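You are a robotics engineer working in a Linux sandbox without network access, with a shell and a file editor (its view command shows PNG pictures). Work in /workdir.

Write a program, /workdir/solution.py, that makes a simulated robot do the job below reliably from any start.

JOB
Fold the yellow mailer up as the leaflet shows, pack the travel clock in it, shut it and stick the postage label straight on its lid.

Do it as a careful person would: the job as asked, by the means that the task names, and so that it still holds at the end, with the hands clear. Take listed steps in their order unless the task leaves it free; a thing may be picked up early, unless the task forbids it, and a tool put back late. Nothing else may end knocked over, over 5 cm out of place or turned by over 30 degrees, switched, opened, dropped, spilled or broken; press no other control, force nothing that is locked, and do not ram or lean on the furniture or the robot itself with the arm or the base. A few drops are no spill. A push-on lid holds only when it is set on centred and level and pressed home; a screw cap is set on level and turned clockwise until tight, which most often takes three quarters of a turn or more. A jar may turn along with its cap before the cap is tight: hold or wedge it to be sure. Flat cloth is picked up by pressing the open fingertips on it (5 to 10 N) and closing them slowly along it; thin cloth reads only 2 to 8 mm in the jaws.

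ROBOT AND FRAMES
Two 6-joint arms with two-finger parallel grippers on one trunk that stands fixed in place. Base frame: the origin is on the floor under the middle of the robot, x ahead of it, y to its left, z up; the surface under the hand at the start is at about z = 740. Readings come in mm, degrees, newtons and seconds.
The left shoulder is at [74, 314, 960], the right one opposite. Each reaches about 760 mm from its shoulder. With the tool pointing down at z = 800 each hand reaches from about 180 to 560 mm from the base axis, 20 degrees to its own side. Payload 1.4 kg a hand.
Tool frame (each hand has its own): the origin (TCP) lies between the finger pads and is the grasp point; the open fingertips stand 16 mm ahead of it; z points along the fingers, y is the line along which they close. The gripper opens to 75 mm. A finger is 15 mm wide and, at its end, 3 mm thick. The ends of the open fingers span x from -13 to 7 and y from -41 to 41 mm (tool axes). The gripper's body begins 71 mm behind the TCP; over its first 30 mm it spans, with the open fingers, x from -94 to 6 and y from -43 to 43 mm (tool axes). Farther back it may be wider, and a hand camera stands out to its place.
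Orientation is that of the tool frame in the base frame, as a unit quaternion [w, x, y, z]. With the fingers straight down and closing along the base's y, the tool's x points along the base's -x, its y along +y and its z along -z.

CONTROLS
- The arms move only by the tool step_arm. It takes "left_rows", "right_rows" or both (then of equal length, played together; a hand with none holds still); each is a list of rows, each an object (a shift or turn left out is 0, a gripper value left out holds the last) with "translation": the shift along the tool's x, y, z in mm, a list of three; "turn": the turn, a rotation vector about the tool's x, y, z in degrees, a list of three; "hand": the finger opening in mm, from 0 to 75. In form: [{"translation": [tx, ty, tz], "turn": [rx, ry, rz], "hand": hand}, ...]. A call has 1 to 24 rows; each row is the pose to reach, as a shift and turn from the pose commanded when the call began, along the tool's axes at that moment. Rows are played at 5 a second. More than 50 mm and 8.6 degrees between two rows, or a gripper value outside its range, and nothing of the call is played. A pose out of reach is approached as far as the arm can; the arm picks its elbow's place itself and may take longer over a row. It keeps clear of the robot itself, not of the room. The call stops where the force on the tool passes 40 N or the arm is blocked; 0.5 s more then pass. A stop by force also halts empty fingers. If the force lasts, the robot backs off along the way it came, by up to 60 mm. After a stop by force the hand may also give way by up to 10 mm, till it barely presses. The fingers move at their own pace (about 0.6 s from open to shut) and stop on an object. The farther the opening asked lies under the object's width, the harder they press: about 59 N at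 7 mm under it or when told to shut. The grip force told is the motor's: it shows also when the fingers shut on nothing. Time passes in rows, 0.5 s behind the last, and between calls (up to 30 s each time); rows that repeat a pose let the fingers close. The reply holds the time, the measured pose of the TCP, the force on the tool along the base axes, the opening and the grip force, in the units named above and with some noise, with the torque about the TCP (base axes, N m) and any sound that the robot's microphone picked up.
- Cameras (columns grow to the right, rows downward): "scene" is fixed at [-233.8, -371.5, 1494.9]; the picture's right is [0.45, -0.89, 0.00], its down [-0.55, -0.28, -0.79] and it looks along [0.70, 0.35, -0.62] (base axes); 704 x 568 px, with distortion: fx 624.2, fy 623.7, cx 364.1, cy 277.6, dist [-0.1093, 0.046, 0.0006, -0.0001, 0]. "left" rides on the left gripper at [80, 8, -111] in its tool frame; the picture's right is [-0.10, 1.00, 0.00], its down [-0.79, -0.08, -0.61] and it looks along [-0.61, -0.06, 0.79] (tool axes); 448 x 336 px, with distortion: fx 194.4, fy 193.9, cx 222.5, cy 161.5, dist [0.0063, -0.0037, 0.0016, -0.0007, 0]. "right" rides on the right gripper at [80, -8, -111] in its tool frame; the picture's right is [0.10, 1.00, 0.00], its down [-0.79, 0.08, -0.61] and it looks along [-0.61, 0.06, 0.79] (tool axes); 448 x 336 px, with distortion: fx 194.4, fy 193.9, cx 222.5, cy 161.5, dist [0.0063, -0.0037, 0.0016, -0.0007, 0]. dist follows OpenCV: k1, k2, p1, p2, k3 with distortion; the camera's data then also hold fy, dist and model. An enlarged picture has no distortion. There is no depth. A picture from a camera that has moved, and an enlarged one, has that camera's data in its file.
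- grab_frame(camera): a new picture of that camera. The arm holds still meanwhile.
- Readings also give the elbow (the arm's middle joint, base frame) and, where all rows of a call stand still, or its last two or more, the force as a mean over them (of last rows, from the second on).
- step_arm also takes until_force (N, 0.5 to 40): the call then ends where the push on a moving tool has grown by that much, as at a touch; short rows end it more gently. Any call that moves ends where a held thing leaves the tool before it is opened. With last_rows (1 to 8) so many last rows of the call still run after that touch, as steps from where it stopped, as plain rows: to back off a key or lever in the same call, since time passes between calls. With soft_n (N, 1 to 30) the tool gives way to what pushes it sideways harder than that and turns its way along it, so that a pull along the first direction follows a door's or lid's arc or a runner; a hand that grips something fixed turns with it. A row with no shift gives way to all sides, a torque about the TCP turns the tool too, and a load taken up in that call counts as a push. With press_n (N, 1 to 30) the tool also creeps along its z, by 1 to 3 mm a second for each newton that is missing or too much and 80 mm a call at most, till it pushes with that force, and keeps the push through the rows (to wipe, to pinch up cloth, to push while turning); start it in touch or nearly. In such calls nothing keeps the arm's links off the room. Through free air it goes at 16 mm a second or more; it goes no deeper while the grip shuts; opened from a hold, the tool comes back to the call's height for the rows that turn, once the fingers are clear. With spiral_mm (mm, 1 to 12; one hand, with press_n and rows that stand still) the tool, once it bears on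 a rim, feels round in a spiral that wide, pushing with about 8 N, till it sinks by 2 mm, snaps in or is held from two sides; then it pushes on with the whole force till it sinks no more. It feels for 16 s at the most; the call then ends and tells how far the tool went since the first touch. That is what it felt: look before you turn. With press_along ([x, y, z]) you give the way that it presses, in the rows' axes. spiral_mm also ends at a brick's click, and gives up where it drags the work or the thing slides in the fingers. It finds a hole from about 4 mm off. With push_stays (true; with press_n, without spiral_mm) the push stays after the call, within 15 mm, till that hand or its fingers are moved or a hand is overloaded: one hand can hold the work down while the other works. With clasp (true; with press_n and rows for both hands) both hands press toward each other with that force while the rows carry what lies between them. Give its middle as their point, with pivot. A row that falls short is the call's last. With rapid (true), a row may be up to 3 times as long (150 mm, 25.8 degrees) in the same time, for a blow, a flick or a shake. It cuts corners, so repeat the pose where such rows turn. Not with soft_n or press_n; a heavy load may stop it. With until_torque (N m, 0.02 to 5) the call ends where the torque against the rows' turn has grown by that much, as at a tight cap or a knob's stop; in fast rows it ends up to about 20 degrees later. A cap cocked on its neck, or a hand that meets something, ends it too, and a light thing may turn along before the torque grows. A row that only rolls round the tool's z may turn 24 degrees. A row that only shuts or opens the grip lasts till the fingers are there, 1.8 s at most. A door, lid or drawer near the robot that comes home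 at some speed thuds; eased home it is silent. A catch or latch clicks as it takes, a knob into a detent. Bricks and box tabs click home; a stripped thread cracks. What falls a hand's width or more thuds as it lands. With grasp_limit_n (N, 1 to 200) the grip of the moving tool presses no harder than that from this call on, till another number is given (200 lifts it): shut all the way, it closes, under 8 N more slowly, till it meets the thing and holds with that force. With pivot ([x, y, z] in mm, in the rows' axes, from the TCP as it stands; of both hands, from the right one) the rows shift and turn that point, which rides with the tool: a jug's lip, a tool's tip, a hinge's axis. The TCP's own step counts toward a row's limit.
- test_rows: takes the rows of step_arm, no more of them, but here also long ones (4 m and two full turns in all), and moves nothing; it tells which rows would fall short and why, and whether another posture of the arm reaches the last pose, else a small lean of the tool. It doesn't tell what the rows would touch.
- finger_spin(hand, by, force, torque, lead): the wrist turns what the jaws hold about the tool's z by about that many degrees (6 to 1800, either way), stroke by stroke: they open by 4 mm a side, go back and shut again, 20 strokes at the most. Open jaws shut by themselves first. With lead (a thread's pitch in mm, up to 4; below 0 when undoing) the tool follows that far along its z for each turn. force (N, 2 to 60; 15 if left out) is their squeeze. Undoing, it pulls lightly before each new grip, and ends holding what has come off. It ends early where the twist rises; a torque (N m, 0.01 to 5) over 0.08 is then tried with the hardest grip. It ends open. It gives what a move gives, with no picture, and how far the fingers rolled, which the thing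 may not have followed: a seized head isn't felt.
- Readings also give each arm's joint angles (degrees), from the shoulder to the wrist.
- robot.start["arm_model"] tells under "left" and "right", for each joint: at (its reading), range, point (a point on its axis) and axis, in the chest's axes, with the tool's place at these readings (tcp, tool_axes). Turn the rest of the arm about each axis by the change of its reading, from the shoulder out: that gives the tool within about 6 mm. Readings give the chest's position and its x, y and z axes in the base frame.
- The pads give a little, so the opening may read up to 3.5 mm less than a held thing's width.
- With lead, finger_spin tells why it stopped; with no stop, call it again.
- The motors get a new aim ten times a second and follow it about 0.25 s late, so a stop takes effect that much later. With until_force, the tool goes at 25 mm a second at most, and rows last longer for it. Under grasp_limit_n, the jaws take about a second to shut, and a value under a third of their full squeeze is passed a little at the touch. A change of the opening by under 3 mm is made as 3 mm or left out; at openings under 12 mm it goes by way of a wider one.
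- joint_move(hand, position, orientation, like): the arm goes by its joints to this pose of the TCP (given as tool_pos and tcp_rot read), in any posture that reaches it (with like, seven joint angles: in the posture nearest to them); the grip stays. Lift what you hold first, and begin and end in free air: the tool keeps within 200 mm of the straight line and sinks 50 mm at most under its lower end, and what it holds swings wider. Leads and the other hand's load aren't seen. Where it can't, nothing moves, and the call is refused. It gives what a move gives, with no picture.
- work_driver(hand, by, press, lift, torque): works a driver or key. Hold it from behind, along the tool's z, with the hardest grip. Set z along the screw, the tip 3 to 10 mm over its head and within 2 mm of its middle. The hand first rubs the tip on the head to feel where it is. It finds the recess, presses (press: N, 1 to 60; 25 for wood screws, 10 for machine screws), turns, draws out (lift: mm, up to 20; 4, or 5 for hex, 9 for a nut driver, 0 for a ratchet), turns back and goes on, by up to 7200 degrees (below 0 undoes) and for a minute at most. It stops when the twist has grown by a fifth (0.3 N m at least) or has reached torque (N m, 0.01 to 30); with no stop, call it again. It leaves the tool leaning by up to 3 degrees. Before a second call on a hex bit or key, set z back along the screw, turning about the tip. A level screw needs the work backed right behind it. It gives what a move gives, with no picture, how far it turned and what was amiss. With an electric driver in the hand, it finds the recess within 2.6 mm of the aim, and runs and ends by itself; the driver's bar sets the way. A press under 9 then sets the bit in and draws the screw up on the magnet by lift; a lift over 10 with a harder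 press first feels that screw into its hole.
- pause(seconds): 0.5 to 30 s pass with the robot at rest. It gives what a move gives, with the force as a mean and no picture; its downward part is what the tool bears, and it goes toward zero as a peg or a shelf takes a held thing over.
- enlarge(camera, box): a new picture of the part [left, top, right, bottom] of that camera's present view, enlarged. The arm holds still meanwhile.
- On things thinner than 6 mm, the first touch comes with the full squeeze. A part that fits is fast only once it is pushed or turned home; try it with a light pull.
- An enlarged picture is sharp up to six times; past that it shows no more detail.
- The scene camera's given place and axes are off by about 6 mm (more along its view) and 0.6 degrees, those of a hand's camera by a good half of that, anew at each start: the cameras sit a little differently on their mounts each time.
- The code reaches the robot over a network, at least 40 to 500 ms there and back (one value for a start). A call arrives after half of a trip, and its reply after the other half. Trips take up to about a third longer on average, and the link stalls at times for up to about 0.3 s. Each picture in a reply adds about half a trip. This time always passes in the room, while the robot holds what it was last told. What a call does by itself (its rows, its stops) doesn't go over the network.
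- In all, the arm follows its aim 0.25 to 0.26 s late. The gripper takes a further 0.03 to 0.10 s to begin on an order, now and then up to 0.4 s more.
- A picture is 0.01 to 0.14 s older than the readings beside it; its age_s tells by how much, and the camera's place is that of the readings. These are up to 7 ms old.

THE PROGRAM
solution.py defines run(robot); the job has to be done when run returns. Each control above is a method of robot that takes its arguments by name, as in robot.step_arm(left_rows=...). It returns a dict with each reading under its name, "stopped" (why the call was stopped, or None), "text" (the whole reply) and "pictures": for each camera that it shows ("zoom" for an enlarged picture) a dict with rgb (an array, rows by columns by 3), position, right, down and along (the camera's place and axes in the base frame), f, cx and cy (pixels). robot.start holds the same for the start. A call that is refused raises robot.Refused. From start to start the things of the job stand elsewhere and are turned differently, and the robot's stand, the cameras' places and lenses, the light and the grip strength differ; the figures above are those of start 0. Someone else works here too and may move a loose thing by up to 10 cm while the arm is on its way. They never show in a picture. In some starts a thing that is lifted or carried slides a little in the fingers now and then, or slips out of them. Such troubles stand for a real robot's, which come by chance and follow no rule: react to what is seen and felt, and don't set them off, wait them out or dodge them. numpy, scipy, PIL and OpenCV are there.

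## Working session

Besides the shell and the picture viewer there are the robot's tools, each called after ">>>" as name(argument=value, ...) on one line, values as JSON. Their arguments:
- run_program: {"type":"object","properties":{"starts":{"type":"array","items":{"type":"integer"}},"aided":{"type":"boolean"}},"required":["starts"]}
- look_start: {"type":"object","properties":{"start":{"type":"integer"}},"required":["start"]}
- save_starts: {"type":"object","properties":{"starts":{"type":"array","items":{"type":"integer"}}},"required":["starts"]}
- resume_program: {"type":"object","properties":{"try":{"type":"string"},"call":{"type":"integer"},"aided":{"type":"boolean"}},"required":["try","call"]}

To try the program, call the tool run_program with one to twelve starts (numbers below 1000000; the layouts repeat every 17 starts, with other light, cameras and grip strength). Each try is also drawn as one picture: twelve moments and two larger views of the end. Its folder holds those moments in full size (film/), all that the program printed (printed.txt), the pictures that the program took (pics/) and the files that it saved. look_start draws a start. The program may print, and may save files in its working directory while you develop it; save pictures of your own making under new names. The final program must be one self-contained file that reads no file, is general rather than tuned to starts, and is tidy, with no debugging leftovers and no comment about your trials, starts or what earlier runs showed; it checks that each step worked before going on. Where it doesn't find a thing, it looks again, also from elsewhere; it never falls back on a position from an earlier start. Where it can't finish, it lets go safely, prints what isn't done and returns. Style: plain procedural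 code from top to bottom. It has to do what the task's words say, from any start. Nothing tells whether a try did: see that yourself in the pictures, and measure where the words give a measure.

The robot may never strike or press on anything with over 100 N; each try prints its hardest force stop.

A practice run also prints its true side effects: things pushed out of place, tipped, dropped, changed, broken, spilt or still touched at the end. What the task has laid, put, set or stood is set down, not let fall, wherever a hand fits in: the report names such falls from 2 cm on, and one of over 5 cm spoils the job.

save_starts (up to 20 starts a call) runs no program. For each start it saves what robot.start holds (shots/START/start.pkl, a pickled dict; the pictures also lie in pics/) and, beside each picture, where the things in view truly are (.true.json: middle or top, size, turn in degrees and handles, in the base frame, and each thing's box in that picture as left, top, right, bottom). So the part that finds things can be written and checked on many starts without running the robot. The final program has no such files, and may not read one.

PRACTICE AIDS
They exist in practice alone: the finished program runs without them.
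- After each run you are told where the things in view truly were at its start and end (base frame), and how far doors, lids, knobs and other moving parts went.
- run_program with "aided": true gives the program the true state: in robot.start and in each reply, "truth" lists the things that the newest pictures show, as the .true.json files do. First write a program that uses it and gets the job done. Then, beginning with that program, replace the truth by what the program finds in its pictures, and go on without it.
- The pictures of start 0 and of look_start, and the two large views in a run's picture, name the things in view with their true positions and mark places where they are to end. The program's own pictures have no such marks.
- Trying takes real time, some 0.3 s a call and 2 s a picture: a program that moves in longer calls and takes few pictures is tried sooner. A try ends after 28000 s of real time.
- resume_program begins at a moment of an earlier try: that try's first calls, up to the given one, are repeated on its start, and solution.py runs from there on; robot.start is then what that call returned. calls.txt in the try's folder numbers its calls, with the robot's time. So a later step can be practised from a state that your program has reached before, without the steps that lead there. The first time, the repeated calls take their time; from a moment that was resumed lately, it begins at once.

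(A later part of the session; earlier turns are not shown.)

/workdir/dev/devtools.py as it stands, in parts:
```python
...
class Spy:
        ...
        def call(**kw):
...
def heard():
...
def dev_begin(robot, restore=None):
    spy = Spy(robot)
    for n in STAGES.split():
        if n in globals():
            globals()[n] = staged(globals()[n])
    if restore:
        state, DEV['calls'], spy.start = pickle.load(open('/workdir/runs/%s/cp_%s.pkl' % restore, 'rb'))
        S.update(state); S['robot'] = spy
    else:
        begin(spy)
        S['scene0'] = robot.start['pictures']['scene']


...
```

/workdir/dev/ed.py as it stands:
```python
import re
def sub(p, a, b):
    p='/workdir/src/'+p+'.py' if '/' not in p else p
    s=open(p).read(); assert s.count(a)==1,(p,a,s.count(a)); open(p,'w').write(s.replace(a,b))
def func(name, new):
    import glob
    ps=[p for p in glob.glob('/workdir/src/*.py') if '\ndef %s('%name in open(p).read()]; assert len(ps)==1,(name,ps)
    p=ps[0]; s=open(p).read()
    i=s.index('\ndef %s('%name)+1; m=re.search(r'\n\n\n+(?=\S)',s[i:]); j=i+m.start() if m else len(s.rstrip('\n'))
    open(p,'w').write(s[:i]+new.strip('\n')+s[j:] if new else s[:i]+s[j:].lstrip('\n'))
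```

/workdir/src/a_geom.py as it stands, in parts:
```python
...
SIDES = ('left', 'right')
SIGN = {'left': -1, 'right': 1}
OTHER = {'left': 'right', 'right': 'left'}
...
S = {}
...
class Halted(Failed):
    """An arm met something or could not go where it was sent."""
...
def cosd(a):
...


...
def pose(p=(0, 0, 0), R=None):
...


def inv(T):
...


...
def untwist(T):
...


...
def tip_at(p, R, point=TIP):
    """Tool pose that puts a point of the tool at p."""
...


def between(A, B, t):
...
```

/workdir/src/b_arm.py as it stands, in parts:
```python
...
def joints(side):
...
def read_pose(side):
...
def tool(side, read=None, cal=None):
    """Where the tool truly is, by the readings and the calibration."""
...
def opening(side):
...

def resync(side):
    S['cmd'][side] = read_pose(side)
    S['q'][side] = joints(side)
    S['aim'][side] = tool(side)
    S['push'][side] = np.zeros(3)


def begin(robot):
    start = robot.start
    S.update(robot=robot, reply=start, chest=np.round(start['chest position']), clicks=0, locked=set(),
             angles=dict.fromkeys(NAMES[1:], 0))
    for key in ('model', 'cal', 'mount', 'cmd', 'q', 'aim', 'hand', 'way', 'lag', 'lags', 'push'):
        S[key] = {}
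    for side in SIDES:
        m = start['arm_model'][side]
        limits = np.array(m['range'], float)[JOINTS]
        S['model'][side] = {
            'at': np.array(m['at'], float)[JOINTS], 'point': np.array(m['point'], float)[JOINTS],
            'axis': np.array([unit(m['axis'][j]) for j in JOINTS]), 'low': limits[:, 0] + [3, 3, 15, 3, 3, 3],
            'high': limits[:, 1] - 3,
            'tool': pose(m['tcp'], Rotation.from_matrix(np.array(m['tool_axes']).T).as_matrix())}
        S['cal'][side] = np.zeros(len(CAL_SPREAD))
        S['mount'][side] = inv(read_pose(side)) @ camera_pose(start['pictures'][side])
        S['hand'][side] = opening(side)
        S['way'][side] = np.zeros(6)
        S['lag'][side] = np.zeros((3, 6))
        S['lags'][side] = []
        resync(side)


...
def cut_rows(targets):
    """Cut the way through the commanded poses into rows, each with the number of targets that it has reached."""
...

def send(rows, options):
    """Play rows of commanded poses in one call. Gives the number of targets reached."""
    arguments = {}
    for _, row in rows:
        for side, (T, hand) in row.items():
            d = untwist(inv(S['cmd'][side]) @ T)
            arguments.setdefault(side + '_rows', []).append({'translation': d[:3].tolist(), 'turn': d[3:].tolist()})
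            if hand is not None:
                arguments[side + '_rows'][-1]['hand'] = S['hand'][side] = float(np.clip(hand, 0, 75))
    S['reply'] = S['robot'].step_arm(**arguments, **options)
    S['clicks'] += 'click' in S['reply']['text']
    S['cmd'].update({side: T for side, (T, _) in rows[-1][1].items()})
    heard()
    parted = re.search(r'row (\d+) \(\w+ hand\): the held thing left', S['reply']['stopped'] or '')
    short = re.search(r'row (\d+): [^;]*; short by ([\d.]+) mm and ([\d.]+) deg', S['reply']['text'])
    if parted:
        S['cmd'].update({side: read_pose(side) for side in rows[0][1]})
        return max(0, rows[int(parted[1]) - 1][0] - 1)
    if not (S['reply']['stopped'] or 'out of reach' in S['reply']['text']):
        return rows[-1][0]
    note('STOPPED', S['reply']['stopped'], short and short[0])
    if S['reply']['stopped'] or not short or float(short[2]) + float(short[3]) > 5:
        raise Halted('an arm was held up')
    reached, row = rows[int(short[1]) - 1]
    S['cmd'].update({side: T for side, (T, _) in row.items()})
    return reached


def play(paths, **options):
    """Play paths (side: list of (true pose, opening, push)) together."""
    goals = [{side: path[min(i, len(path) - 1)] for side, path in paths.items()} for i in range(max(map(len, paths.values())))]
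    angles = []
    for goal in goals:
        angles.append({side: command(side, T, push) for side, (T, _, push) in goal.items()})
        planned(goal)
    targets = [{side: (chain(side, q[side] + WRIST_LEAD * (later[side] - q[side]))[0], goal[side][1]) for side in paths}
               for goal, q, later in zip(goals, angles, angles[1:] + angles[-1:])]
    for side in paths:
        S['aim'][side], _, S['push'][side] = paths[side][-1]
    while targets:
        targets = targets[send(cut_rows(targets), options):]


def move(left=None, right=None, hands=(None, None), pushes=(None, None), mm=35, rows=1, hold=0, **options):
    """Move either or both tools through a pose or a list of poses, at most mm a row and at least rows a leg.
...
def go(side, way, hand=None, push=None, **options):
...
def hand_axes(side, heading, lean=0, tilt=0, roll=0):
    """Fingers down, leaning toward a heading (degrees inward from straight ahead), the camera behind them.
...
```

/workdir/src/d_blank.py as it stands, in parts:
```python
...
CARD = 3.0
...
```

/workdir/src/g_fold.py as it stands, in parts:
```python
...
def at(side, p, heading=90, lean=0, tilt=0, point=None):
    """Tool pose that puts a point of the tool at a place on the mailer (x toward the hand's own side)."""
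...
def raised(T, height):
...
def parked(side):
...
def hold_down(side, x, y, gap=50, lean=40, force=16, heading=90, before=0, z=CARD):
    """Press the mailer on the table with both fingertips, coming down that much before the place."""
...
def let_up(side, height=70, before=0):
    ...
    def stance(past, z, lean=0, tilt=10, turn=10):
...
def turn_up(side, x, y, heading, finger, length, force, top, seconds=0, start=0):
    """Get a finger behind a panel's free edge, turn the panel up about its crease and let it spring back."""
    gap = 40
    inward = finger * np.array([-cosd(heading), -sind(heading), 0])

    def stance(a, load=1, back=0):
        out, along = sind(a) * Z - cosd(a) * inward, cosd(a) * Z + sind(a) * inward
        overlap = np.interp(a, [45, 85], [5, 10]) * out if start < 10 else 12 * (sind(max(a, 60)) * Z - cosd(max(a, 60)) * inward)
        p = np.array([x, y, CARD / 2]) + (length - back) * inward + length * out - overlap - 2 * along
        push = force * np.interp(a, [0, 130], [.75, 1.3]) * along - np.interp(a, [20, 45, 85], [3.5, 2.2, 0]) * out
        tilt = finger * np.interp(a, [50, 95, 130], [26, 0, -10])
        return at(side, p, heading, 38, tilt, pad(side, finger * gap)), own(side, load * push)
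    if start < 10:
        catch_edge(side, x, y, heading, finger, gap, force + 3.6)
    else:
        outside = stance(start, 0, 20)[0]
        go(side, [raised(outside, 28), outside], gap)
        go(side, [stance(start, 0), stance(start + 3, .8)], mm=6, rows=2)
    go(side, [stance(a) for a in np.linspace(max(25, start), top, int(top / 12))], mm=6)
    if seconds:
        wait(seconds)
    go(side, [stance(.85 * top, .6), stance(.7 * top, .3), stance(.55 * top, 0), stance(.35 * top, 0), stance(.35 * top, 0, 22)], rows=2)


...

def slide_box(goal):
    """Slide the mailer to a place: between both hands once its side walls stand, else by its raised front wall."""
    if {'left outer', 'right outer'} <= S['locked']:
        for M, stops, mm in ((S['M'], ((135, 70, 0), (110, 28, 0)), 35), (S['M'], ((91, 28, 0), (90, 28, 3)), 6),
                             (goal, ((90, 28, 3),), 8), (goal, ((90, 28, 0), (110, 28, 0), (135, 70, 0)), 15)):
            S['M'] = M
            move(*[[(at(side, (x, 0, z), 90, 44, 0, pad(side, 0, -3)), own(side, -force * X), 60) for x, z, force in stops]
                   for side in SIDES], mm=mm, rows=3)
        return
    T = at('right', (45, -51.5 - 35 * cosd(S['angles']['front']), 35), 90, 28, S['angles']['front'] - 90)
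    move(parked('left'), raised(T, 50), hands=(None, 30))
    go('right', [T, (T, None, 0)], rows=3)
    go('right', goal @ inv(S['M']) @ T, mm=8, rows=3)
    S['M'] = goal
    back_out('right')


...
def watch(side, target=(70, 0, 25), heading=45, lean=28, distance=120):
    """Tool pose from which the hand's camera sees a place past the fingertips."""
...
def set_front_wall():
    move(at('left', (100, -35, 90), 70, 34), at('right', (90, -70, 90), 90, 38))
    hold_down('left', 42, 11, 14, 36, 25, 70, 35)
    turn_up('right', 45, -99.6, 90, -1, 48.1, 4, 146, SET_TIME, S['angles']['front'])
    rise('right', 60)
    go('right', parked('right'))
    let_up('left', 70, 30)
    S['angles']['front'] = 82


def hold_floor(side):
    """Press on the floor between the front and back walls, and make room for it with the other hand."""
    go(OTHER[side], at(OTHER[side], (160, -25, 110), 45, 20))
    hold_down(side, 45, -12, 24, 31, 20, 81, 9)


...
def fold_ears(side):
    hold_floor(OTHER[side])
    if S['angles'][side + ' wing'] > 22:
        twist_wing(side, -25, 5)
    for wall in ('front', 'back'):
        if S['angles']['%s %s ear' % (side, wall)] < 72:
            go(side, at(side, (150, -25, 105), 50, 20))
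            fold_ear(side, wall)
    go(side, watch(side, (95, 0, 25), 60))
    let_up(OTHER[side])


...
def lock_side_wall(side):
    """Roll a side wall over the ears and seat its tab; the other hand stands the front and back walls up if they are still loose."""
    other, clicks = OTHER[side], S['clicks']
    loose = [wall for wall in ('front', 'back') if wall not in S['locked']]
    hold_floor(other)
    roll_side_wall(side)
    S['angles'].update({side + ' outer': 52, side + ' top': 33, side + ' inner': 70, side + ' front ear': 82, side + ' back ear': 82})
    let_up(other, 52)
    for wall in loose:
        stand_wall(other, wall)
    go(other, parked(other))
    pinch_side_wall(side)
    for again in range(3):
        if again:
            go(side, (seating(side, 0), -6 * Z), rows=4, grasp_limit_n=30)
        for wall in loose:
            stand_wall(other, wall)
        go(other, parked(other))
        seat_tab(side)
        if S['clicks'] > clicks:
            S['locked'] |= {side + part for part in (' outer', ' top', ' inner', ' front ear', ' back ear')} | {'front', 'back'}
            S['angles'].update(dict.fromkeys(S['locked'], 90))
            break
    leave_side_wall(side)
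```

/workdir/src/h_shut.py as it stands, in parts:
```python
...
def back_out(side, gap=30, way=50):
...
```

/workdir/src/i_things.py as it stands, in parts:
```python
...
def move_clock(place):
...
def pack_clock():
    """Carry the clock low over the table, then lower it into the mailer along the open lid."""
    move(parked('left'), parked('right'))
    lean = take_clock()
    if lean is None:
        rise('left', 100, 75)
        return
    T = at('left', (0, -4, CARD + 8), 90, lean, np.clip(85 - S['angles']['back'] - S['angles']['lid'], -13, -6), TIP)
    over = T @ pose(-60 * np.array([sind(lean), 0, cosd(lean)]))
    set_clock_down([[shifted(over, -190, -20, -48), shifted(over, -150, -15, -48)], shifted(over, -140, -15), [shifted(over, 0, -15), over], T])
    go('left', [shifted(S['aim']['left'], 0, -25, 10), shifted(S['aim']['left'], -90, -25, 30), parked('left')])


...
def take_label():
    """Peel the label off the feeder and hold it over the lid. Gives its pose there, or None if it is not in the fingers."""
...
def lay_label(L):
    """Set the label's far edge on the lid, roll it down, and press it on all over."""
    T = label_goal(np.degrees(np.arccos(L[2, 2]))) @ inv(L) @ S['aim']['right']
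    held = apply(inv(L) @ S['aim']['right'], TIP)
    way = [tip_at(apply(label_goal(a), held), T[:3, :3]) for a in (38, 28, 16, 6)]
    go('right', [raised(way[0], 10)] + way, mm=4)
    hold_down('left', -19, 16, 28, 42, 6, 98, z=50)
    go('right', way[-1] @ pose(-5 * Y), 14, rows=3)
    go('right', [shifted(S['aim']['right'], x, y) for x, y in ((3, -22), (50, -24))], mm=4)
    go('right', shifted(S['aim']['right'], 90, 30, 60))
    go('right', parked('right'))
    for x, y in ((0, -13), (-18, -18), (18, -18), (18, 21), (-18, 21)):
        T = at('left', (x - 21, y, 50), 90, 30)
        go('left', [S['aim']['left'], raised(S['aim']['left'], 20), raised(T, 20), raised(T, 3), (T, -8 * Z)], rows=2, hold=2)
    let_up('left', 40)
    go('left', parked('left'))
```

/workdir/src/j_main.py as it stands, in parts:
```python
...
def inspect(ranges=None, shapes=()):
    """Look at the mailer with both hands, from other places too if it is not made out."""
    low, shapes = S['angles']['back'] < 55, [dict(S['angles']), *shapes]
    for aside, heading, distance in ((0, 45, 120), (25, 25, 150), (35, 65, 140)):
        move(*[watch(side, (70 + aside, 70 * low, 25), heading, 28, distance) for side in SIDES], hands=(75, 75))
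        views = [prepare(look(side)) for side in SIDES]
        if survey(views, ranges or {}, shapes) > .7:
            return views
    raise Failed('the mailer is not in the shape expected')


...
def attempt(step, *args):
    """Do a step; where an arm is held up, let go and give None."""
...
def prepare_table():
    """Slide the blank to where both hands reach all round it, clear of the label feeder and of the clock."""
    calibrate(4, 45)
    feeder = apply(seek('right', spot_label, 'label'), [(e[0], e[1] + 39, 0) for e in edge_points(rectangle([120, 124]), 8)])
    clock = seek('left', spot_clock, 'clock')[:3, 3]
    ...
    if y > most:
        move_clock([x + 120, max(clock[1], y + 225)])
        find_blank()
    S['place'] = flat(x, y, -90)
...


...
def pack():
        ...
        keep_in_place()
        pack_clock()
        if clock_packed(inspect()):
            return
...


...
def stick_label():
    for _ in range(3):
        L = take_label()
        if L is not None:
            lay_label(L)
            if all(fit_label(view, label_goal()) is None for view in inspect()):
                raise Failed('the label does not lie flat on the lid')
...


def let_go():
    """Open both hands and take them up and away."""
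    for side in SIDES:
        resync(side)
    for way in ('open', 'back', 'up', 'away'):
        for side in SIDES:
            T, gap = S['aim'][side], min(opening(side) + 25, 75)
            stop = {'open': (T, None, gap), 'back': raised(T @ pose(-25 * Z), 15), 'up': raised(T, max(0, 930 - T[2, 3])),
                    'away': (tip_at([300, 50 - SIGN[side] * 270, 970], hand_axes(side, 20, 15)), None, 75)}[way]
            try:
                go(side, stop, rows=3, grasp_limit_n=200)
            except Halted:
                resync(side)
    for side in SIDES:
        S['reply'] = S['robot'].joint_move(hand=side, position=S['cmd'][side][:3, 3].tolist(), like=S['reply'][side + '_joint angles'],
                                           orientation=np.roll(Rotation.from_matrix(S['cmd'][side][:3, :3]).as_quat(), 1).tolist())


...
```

```bash
cd /workdir && sed -n '/== set_front_wall/,/== lock_side_wall left/p' runs/076_start9/notes.txt | grep -E 'fit|==|[a-zA-Z]=' | sed 's/ t[0-9]* / /; s/ f([^)]*)//g' | cut -c1-130
```

```text
== set_front_wall 165 
  fit 0.97 s0.000 d(-2 0 0.4) F=74/74
== inspect 168 
== slide_box 172 
  fit 0.96 s0.000 d(-1 -2 0.3)
== inspect 175 
#181 L(-92 92 93) e(3 17 -1) o2.1  | B=66 L=18 lw=-23 
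#182 L(-96 68 95) e(0 3 0) o2.1  | B=76 L=6 lw=5 
#187 L(-64 -13 27) e(2 -4 -2) o32.0  | F=76 lfe=143 
#189 L(-120 -17 89) e(-2 0 0) o32.0  | lfe=85 
#192 L(-59 23 25) e(2 3 2) o0.0  | B=72 lbe=136 
#194 L(-116 27 79) e(-2 0 -1) o0.0  | lbe=81 
== fold_ears left 196 
  fit 0.95 s0.000 d(-0 1 0.0) B=74/72 lfe=84/85 lbe=81/81 lw=0/4
== inspect 199 
#205 R(63 -16 27) e(-2 -7 -1) o32.0  | rfe=142 
#207 R(118 -14 92) e(-1 2 3) o32.0  | rfe=75 
#210 R(58 26 29) e(-3 3 3) o0.0  | rbe=135 
#212 R(113 30 85) e(-1 1 3) o0.0  | rbe=81 
== fold_ears right 214 
  fit 0.97 s0.000 d(-1 -0 0.2) rfe=73/75 rbe=78/81
== inspect 217 
#223 L(-170 1 10) e(4 1 1) o40.3  | lo=2 
#224 L(-123 -3 89) e(-61 -3 -6) o40.0  | lo=48 lt=10 li=9 
#225 L(-61 -1 95) e(1 -1 0) o40.0  | lo=90 lt=8 li=7 lfe=89 lbe=89 
#226 L(-175 -1 63) e(2 -1 0) o40.0  | lo=44 lt=1 li=1 lfe=85 lbe=81 
== raise_side_wall left 228 
  fit 0.97 s0.000 d(1 0 -0.3) lo=41/43
== inspect 231 
#236 L(-92 0 94) e(0 0 -2) o14.0  | lo=90 lt=6 li=5 lfe=90 lbe=90 
#237 L(-101 1 92) e(6 1 3) o55.6  | lo=93 lt=10 li=9 lfe=100 lbe=97 
#238 L(-71 4 26) e(2 4 4) o44.7  | lt=50 li=74 lfe=96 
== roll_side_wall left 238 
#240 R(97 -23 25) e(0 0 -1) o30.4  | lo=90 lfe=94 
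#241 R(97 -24 24) e(0 -1 -2) o2.1  M 398 46 742 y-91 t0 | rfe=70 
#242 R(88 -17 17) e(1 -1 -2) o2.1  M 398 45 742 y-90 t0 | F=90 li=77 lfe=89 lbe=92 rfe=84 
#243 R(89 -17 17) e(2 -1 -2) o22.1  M 398 45 741 y-90 t0 | F=82 
#245 R(99 18 31) e(0 -1 0) o29.9  | lo=88 lbe=90 
#246 R(99 19 31) e(0 -1 0) o2.1  M 398 46 742 y-90 t0 | lbe=88 rbe=71 
#247 R(88 11 20) e(0 1 1) o2.1  M 401 45 741 y-91 t0 | lo=83 lt=54 lw=0 rfe=97 rbe=86 
#248 R(88 12 21) e(0 2 2) o22.1  | rfe=84 rbe=81 
#250 R(164 -20 135) e(-1 0 0) o22.1  | B=83 L=4 
#251 L(-84 -1 10) e(0 -1 -1) o8.3  M 397 43 743 y-91 t1 | lo=90 lt=59 li=120 
== pinch_side_wall left 252 
#254 R(99 -21 23) e(2 -1 -1) o2.1  | rfe=70 
#255 R(89 -16 19) e(2 0 0) o2.1  M 399 44 743 y-90 t1 | F=86 rfe=85 
#259 R(99 16 26) e(0 2 1) o2.1  M 399 45 743 y-90 t1 | rbe=71 
#260 R(87 11 22) e(-1 2 3) o2.1  M 398 45 742 y-91 t0 | rbe=87 
#261 R(87 11 22) e(-1 2 3) o22.1  | rbe=81 
#263 R(165 -20 135) e(0 0 0) o22.1  | B=87 
#265 L(-85 -9 5) e(2 -6 -6) o10.1  | lt=64 li=115 
#266 L(-85 -9 5) e(4 -6 -7) o15.1  M 397 43 742 y-90 t0 | L=2 lt=79 li=102 
#267 L(-86 -10 4) e(4 -7 -9) o20.8  M 397 42 741 y-89 t0 | lt=81 li=99  heard: click
== seat_tab left 267 
#269 L(-84 -4 11) e(7 -1 -2) o30.4  M 398 34 741 y-92 t0 | L=4 lt=79 
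== lock_side_wall left 271 
```

```bash
cd /workdir && grep -B1 'held thing' runs/0[0-6]*/notes.txt | cut -c1-170 | head -30
```

```text
runs/042_start8/notes.txt-140 5 [30, 30]: 135.1 135.1 135.1 f[ 0.02  3.5  -3.95] -> 80.4 80.4
runs/042_start8/notes.txt:STOPPED stopped in row 3 (right hand): the held thing left the tool; the commanded pose is now the measured one 
--
runs/045_start8/notes.txt-#185 t332 R(76 2 27) e(-4 2 4) f(-1 0 -2) o21.2  M 353 60 742 y-90 t0 | ri=82 
runs/045_start8/notes.txt:#186 t333 R(79 3 26) e(-3 3 5) f(-1 0 -2) o14.5  M 353 61 742 y-90 t0 | lfe=39 ri=96  stopped in row 1 (right hand): the held thing left the too
--
runs/053_start8/notes.txt-#217 t387 R(164 -31 126) e(1 0 -1) f(0 0 1) o20.3  |  
runs/053_start8/notes.txt:#218 t389 L(-71 7 28) e(11 7 7) f(-1 1 -2) o21.8 R(165 -33 125) e(2 -2 -2) f(0 0 1) o20.3  M 353 52 742 y-91 t0 | lo=88 lt=51 li=99  stopped in 
--
runs/060_start8/notes.txt-#233 t436 L(-71 5 25) e(2 5 3) f(-1 0 -1) o45.2 R(166 -20 136) e(1 0 1) f(0 0 -1) o20.3  M 355 58 742 y-91 t0 | F=88 B=89 L=2 lo=86 lt=92 li=32 
runs/060_start8/notes.txt:#234 t439 L(-72 12 19) e(12 12 8) f(-2 0 -3) o24.4  M 363 47 742 y-90 t0 | lt=72 li=87  stopped in row 9 (left hand): the held thing left the to
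--
runs/062_start8/notes.txt-#257 t485 L(-98 31 117) e(34 -11 16) f(-10 1 1) o38.0 R(28 49 173) e(-24 4 9) f(11 -2 0) o2.3  M 359 89 757 y-88 t4 | lw=110 
runs/062_start8/notes.txt:#258 t487 L(-131 38 103) e(0 -4 2) f(1 1 -1) o35.7 R(43 44 164) e(-51 -1 -27) f(33 -7 20) o30.2  M 363 127 744 y-92 t2 | lw=122  stopped in row 
--
runs/064_start8/notes.txt-#311 t573 R(-11 3 95) e(-26 58 40) f(-2 -5 -7) o52.2  M 372 74 774 y-90 t40 |  
runs/064_start8/notes.txt:#312 t574 R(15 -50 139) e(0 5 4) f(-1 -1 -1) o49.3  M 283 45 767 y-90 t30 | L=37 T=81 lw=83 rw=86  stopped in row 3 (right hand): the held thing
```

```bash
cd /workdir && python3 - <<'E'
import sys; sys.path.insert(0,'dev')
from ed import *
func('send','''
def send(rows, options):
    """Play rows of commanded poses in one call. Gives the number of targets reached."""
    arguments = {}
    for _, row in rows:
        for side, (T, hand) in row.items():
            d = untwist(inv(S['cmd'][side]) @ T)
            arguments.setdefault(side + '_rows', []).append({'translation': d[:3].tolist(), 'turn': d[3:].tolist()})
            if hand is not None:
                arguments[side + '_rows'][-1]['hand'] = S['hand'][side] = float(np.clip(hand, 0, 75))
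    S['reply'] = S['robot'].step_arm(**arguments, **options)
    S['clicks'] += 'click' in S['reply']['text']
    if S['reply']['stopped']:
        S['cmd'] = {side: read_pose(side) for side in SIDES}
        heard()
        parted = re.search(r'row (\\d+) \\((\\w+) hand\\): the held thing left', S['reply']['stopped'])
        if parted and opening(parted[2]) > 1:
            return max(0, rows[int(parted[1]) - 1][0] - 1)
        raise Halted('an arm was stopped')
    short = re.search(r'(\\w+) hand out of reach.*?row (\\d+): [^;]*; short by ([\\d.]+) mm and ([\\d.]+) deg', S['reply']['text'])
    for reached, row in rows[:int(short[2]) if short else None]:
        before = dict(S['cmd'])
        S['cmd'].update({side: T for side, (T, _) in row.items()})
    heard()
    if short:
        side, miss = short[1], np.hypot(float(short[3]), float(short[4]))
        length = np.linalg.norm(untwist(inv(before[side]) @ S['cmd'][side]))
        S['cmd'][side] = between(S['cmd'][side], before[side], miss / max(length, miss, 1))
        S['adrift'].add(side)
        if miss > 4:
            raise Halted('an arm fell short')
    return reached


def anchor():
    """In free air, command a tool's pose outright if a row that fell short has left it uncertain."""
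    for side in sorted(S['adrift']):
        x, y, z, w = Rotation.from_matrix(S['cmd'][side][:3, :3]).as_quat()
        try:
            S['reply'] = S['robot'].joint_move(hand=side, position=S['cmd'][side][:3, 3].tolist(), orientation=[w, x, y, z],
                                               like=S['reply'][side + '_joint angles'])
        except S['robot'].Refused:
            continue
        S['adrift'].remove(side)
''')
sub('b_arm','''    while targets:
        targets = targets[send(cut_rows(targets), options):]
''','''    resting = {side: (T, None) for side, T in S['cmd'].items()}
    while targets:
        targets = targets[send(cut_rows(targets), options):]
        if S['reply']['stopped']:
            targets = [{**resting, **target} for target in targets]
''')
sub('b_arm',"clicks=0, locked=set(),","clicks=0, locked=set(), adrift=set(),")
func('let_go','''
def let_go():
    """Take the load off both hands, open them and bring them up and away."""
    for side in SIDES:
        settle(side)
    for way in ('open', 'back', 'up', 'away'):
        for side in SIDES:
            T, gap = S['aim'][side], opening(side) + 22 * (opening(side) > S['hand'][side] + 1)
            stop = {'open': [T, (T, None, gap)], 'back': raised(T @ pose(-25 * Z), 15), 'up': raised(T, max(0, 930 - T[2, 3])),
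                    'away': (tip_at([300, 50 - SIGN[side] * 270, 970], hand_axes(side, 20, 15)), None, 75)}[way]
            try:
                go(side, stop, rows=3, grasp_limit_n=200)
            except Halted:
                settle(side)
    anchor()
''')
func('resync','''
def settle(side):
    """Go on from where the tool is."""
    S['q'][side] = joints(side)
    S['aim'][side] = tool(side)
    S['push'][side] = np.zeros(3)
''')
sub('b_arm',"        resync(side)\n","        S['cmd'][side] = read_pose(side)\n        settle(side)\n")
sub('j_main',"""        move(*[watch(side, (70 + aside, 70 * low, 25), heading, 28, distance) for side in SIDES], hands=(75, 75))
""","""        attempt(move, *[(watch(side, (70 + aside, 70 * low, 25), heading, 28, distance), None, 75) for side in SIDES])
        anchor()
""")
sub('j_main',"        pack_clock()\n","        attempt(pack_clock)\n")
sub('j_main',"        move_clock([x + 120, max(clock[1], y + 225)])\n","        attempt(move_clock, [x + 120, max(clock[1], y + 225)])\n")
sub('j_main',"""        L = take_label()
        if L is not None:
            lay_label(L)
""","""        L = attempt(take_label)
        if L is not None:
            attempt(lay_label, L)
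""")
sub('g_fold',"outside = stance(start, 0, 20)[0]","outside = stance(start, 0, 15)[0]")
sub('g_fold',"    gap = 40\n    inward","    gap = 40 if heading < 45 else 32\n    inward")
sub('g_fold',"move(at('left', (100, -35, 90), 70, 34), at('right', (90, -70, 90), 90, 38))","move(at('left', (100, -35, 90), 70, 34), at('right', (90, -70, 90), 90, 38), hands=(14, 32))")
sub('g_fold',"""    T = at('right', (45, -51.5 - 35 * cosd(S['angles']['front']), 35), 90, 28, S['angles']['front'] - 90)
    move(parked('left'), raised(T, 50), hands=(None, 30))
    go('right', [T, (T, None, 0)], rows=3)
    go('right', goal @ inv(S['M']) @ T, mm=8, rows=3)
""","""    go('left', parked('left'))
    take_front_wall('right', 35, 28)
    go('right', goal @ inv(S['M']) @ S['aim']['right'], mm=8, rows=3)
""")
sub('g_fold',"def slide_box(goal):",'''def take_front_wall(side, height, lean):
    T = at(side, (45, -51.5 - height * cosd(S['angles']['front']), height), 90, lean, S['angles']['front'] - 89)
    go(side, raised(T, 85 - height), 30)
    go(side, [T, (T, None, 0)], rows=3)


def slide_box(goal):''')
func('hold_floor','''
def hold_box(side):
    """Make room with the other hand, then press on the floor between the walls, or on the front wall once that is fast."""
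    go(OTHER[side], at(OTHER[side], (160, -25, 110), 45, 20))
    if 'front' in S['locked']:
        take_front_wall(side, 25, 36)
        go(side, S['aim'][side], push=-15 * Z, rows=3)
    else:
        hold_down(side, 45, -12, 24, 31, 20, 81, 9)


def release_box(side, height=70):
    if 'front' in S['locked']:
        back_out(side, 30, 55)
    else:
        let_up(side, height)
''')
s=open('src/g_fold.py').read()
s=s.replace('hold_floor(','hold_box(').replace("    let_up(OTHER[side])\n","    release_box(OTHER[side])\n").replace("let_up(other, 52)","release_box(other, 52)")
open('src/g_fold.py','w').write(s)
sub('/workdir/dev/devtools.py',"S.update(state); S['robot'] = spy","S['adrift'] = set(); S.update(state); S['robot'] = spy")
E
sed -i 's/^let_go=lambda:None/let_go=anchor=lambda:None/' dry; grep -n 'release_box\|hold_box' src/*.py | wc -l; ./dry t | grep -E 'wrist|slab|hands|short|table|seconds|Error'
```

```text
8
raise_walls:80 attempt:28 set_front_wall:232 turn_up:81 !rwristT=-1
raise_walls:80 attempt:28 set_front_wall:232 turn_up:84 !rwristT=5
close_sides:87 attempt:28 fold_ears:278 twist_wing:199 !l:lw=-4 !lshort=-2
pack:103 attempt:28 pack_clock:153 set_clock_down:132 !lwristT=-2
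pack:103 attempt:28 pack_clock:153 set_clock_down:132 !lwristT=-2
pack:103 attempt:28 pack_clock:153 set_clock_down:133 !lwristT=-2
stick_label:121 attempt:28 lay_label:214 !hands=12
seconds 613.8
```

```bash
cd /workdir && python3 - <<'E'
import sys; sys.path.insert(0,'dev')
from ed import *
sub('i_things',"(0, -4, CARD + 8), 90, lean, np.clip(85 - S['angles']['back'] - S['angles']['lid'], -13, -6)","(0, -4, CARD + 9), 90, lean, np.clip(83 - S['angles']['back'] - S['angles']['lid'], -14, -8)")
E
./dry t | grep -E 'pack'; ./mk f
```

```text
pack:103 attempt:28 pack_clock:153 set_clock_down:132 !lwristT=4
pack:103 attempt:28 pack_clock:153 set_clock_down:132 !lwristT=4
pack:103 attempt:28 pack_clock:153 set_clock_down:133 !lwristT=4
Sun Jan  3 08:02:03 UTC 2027
```

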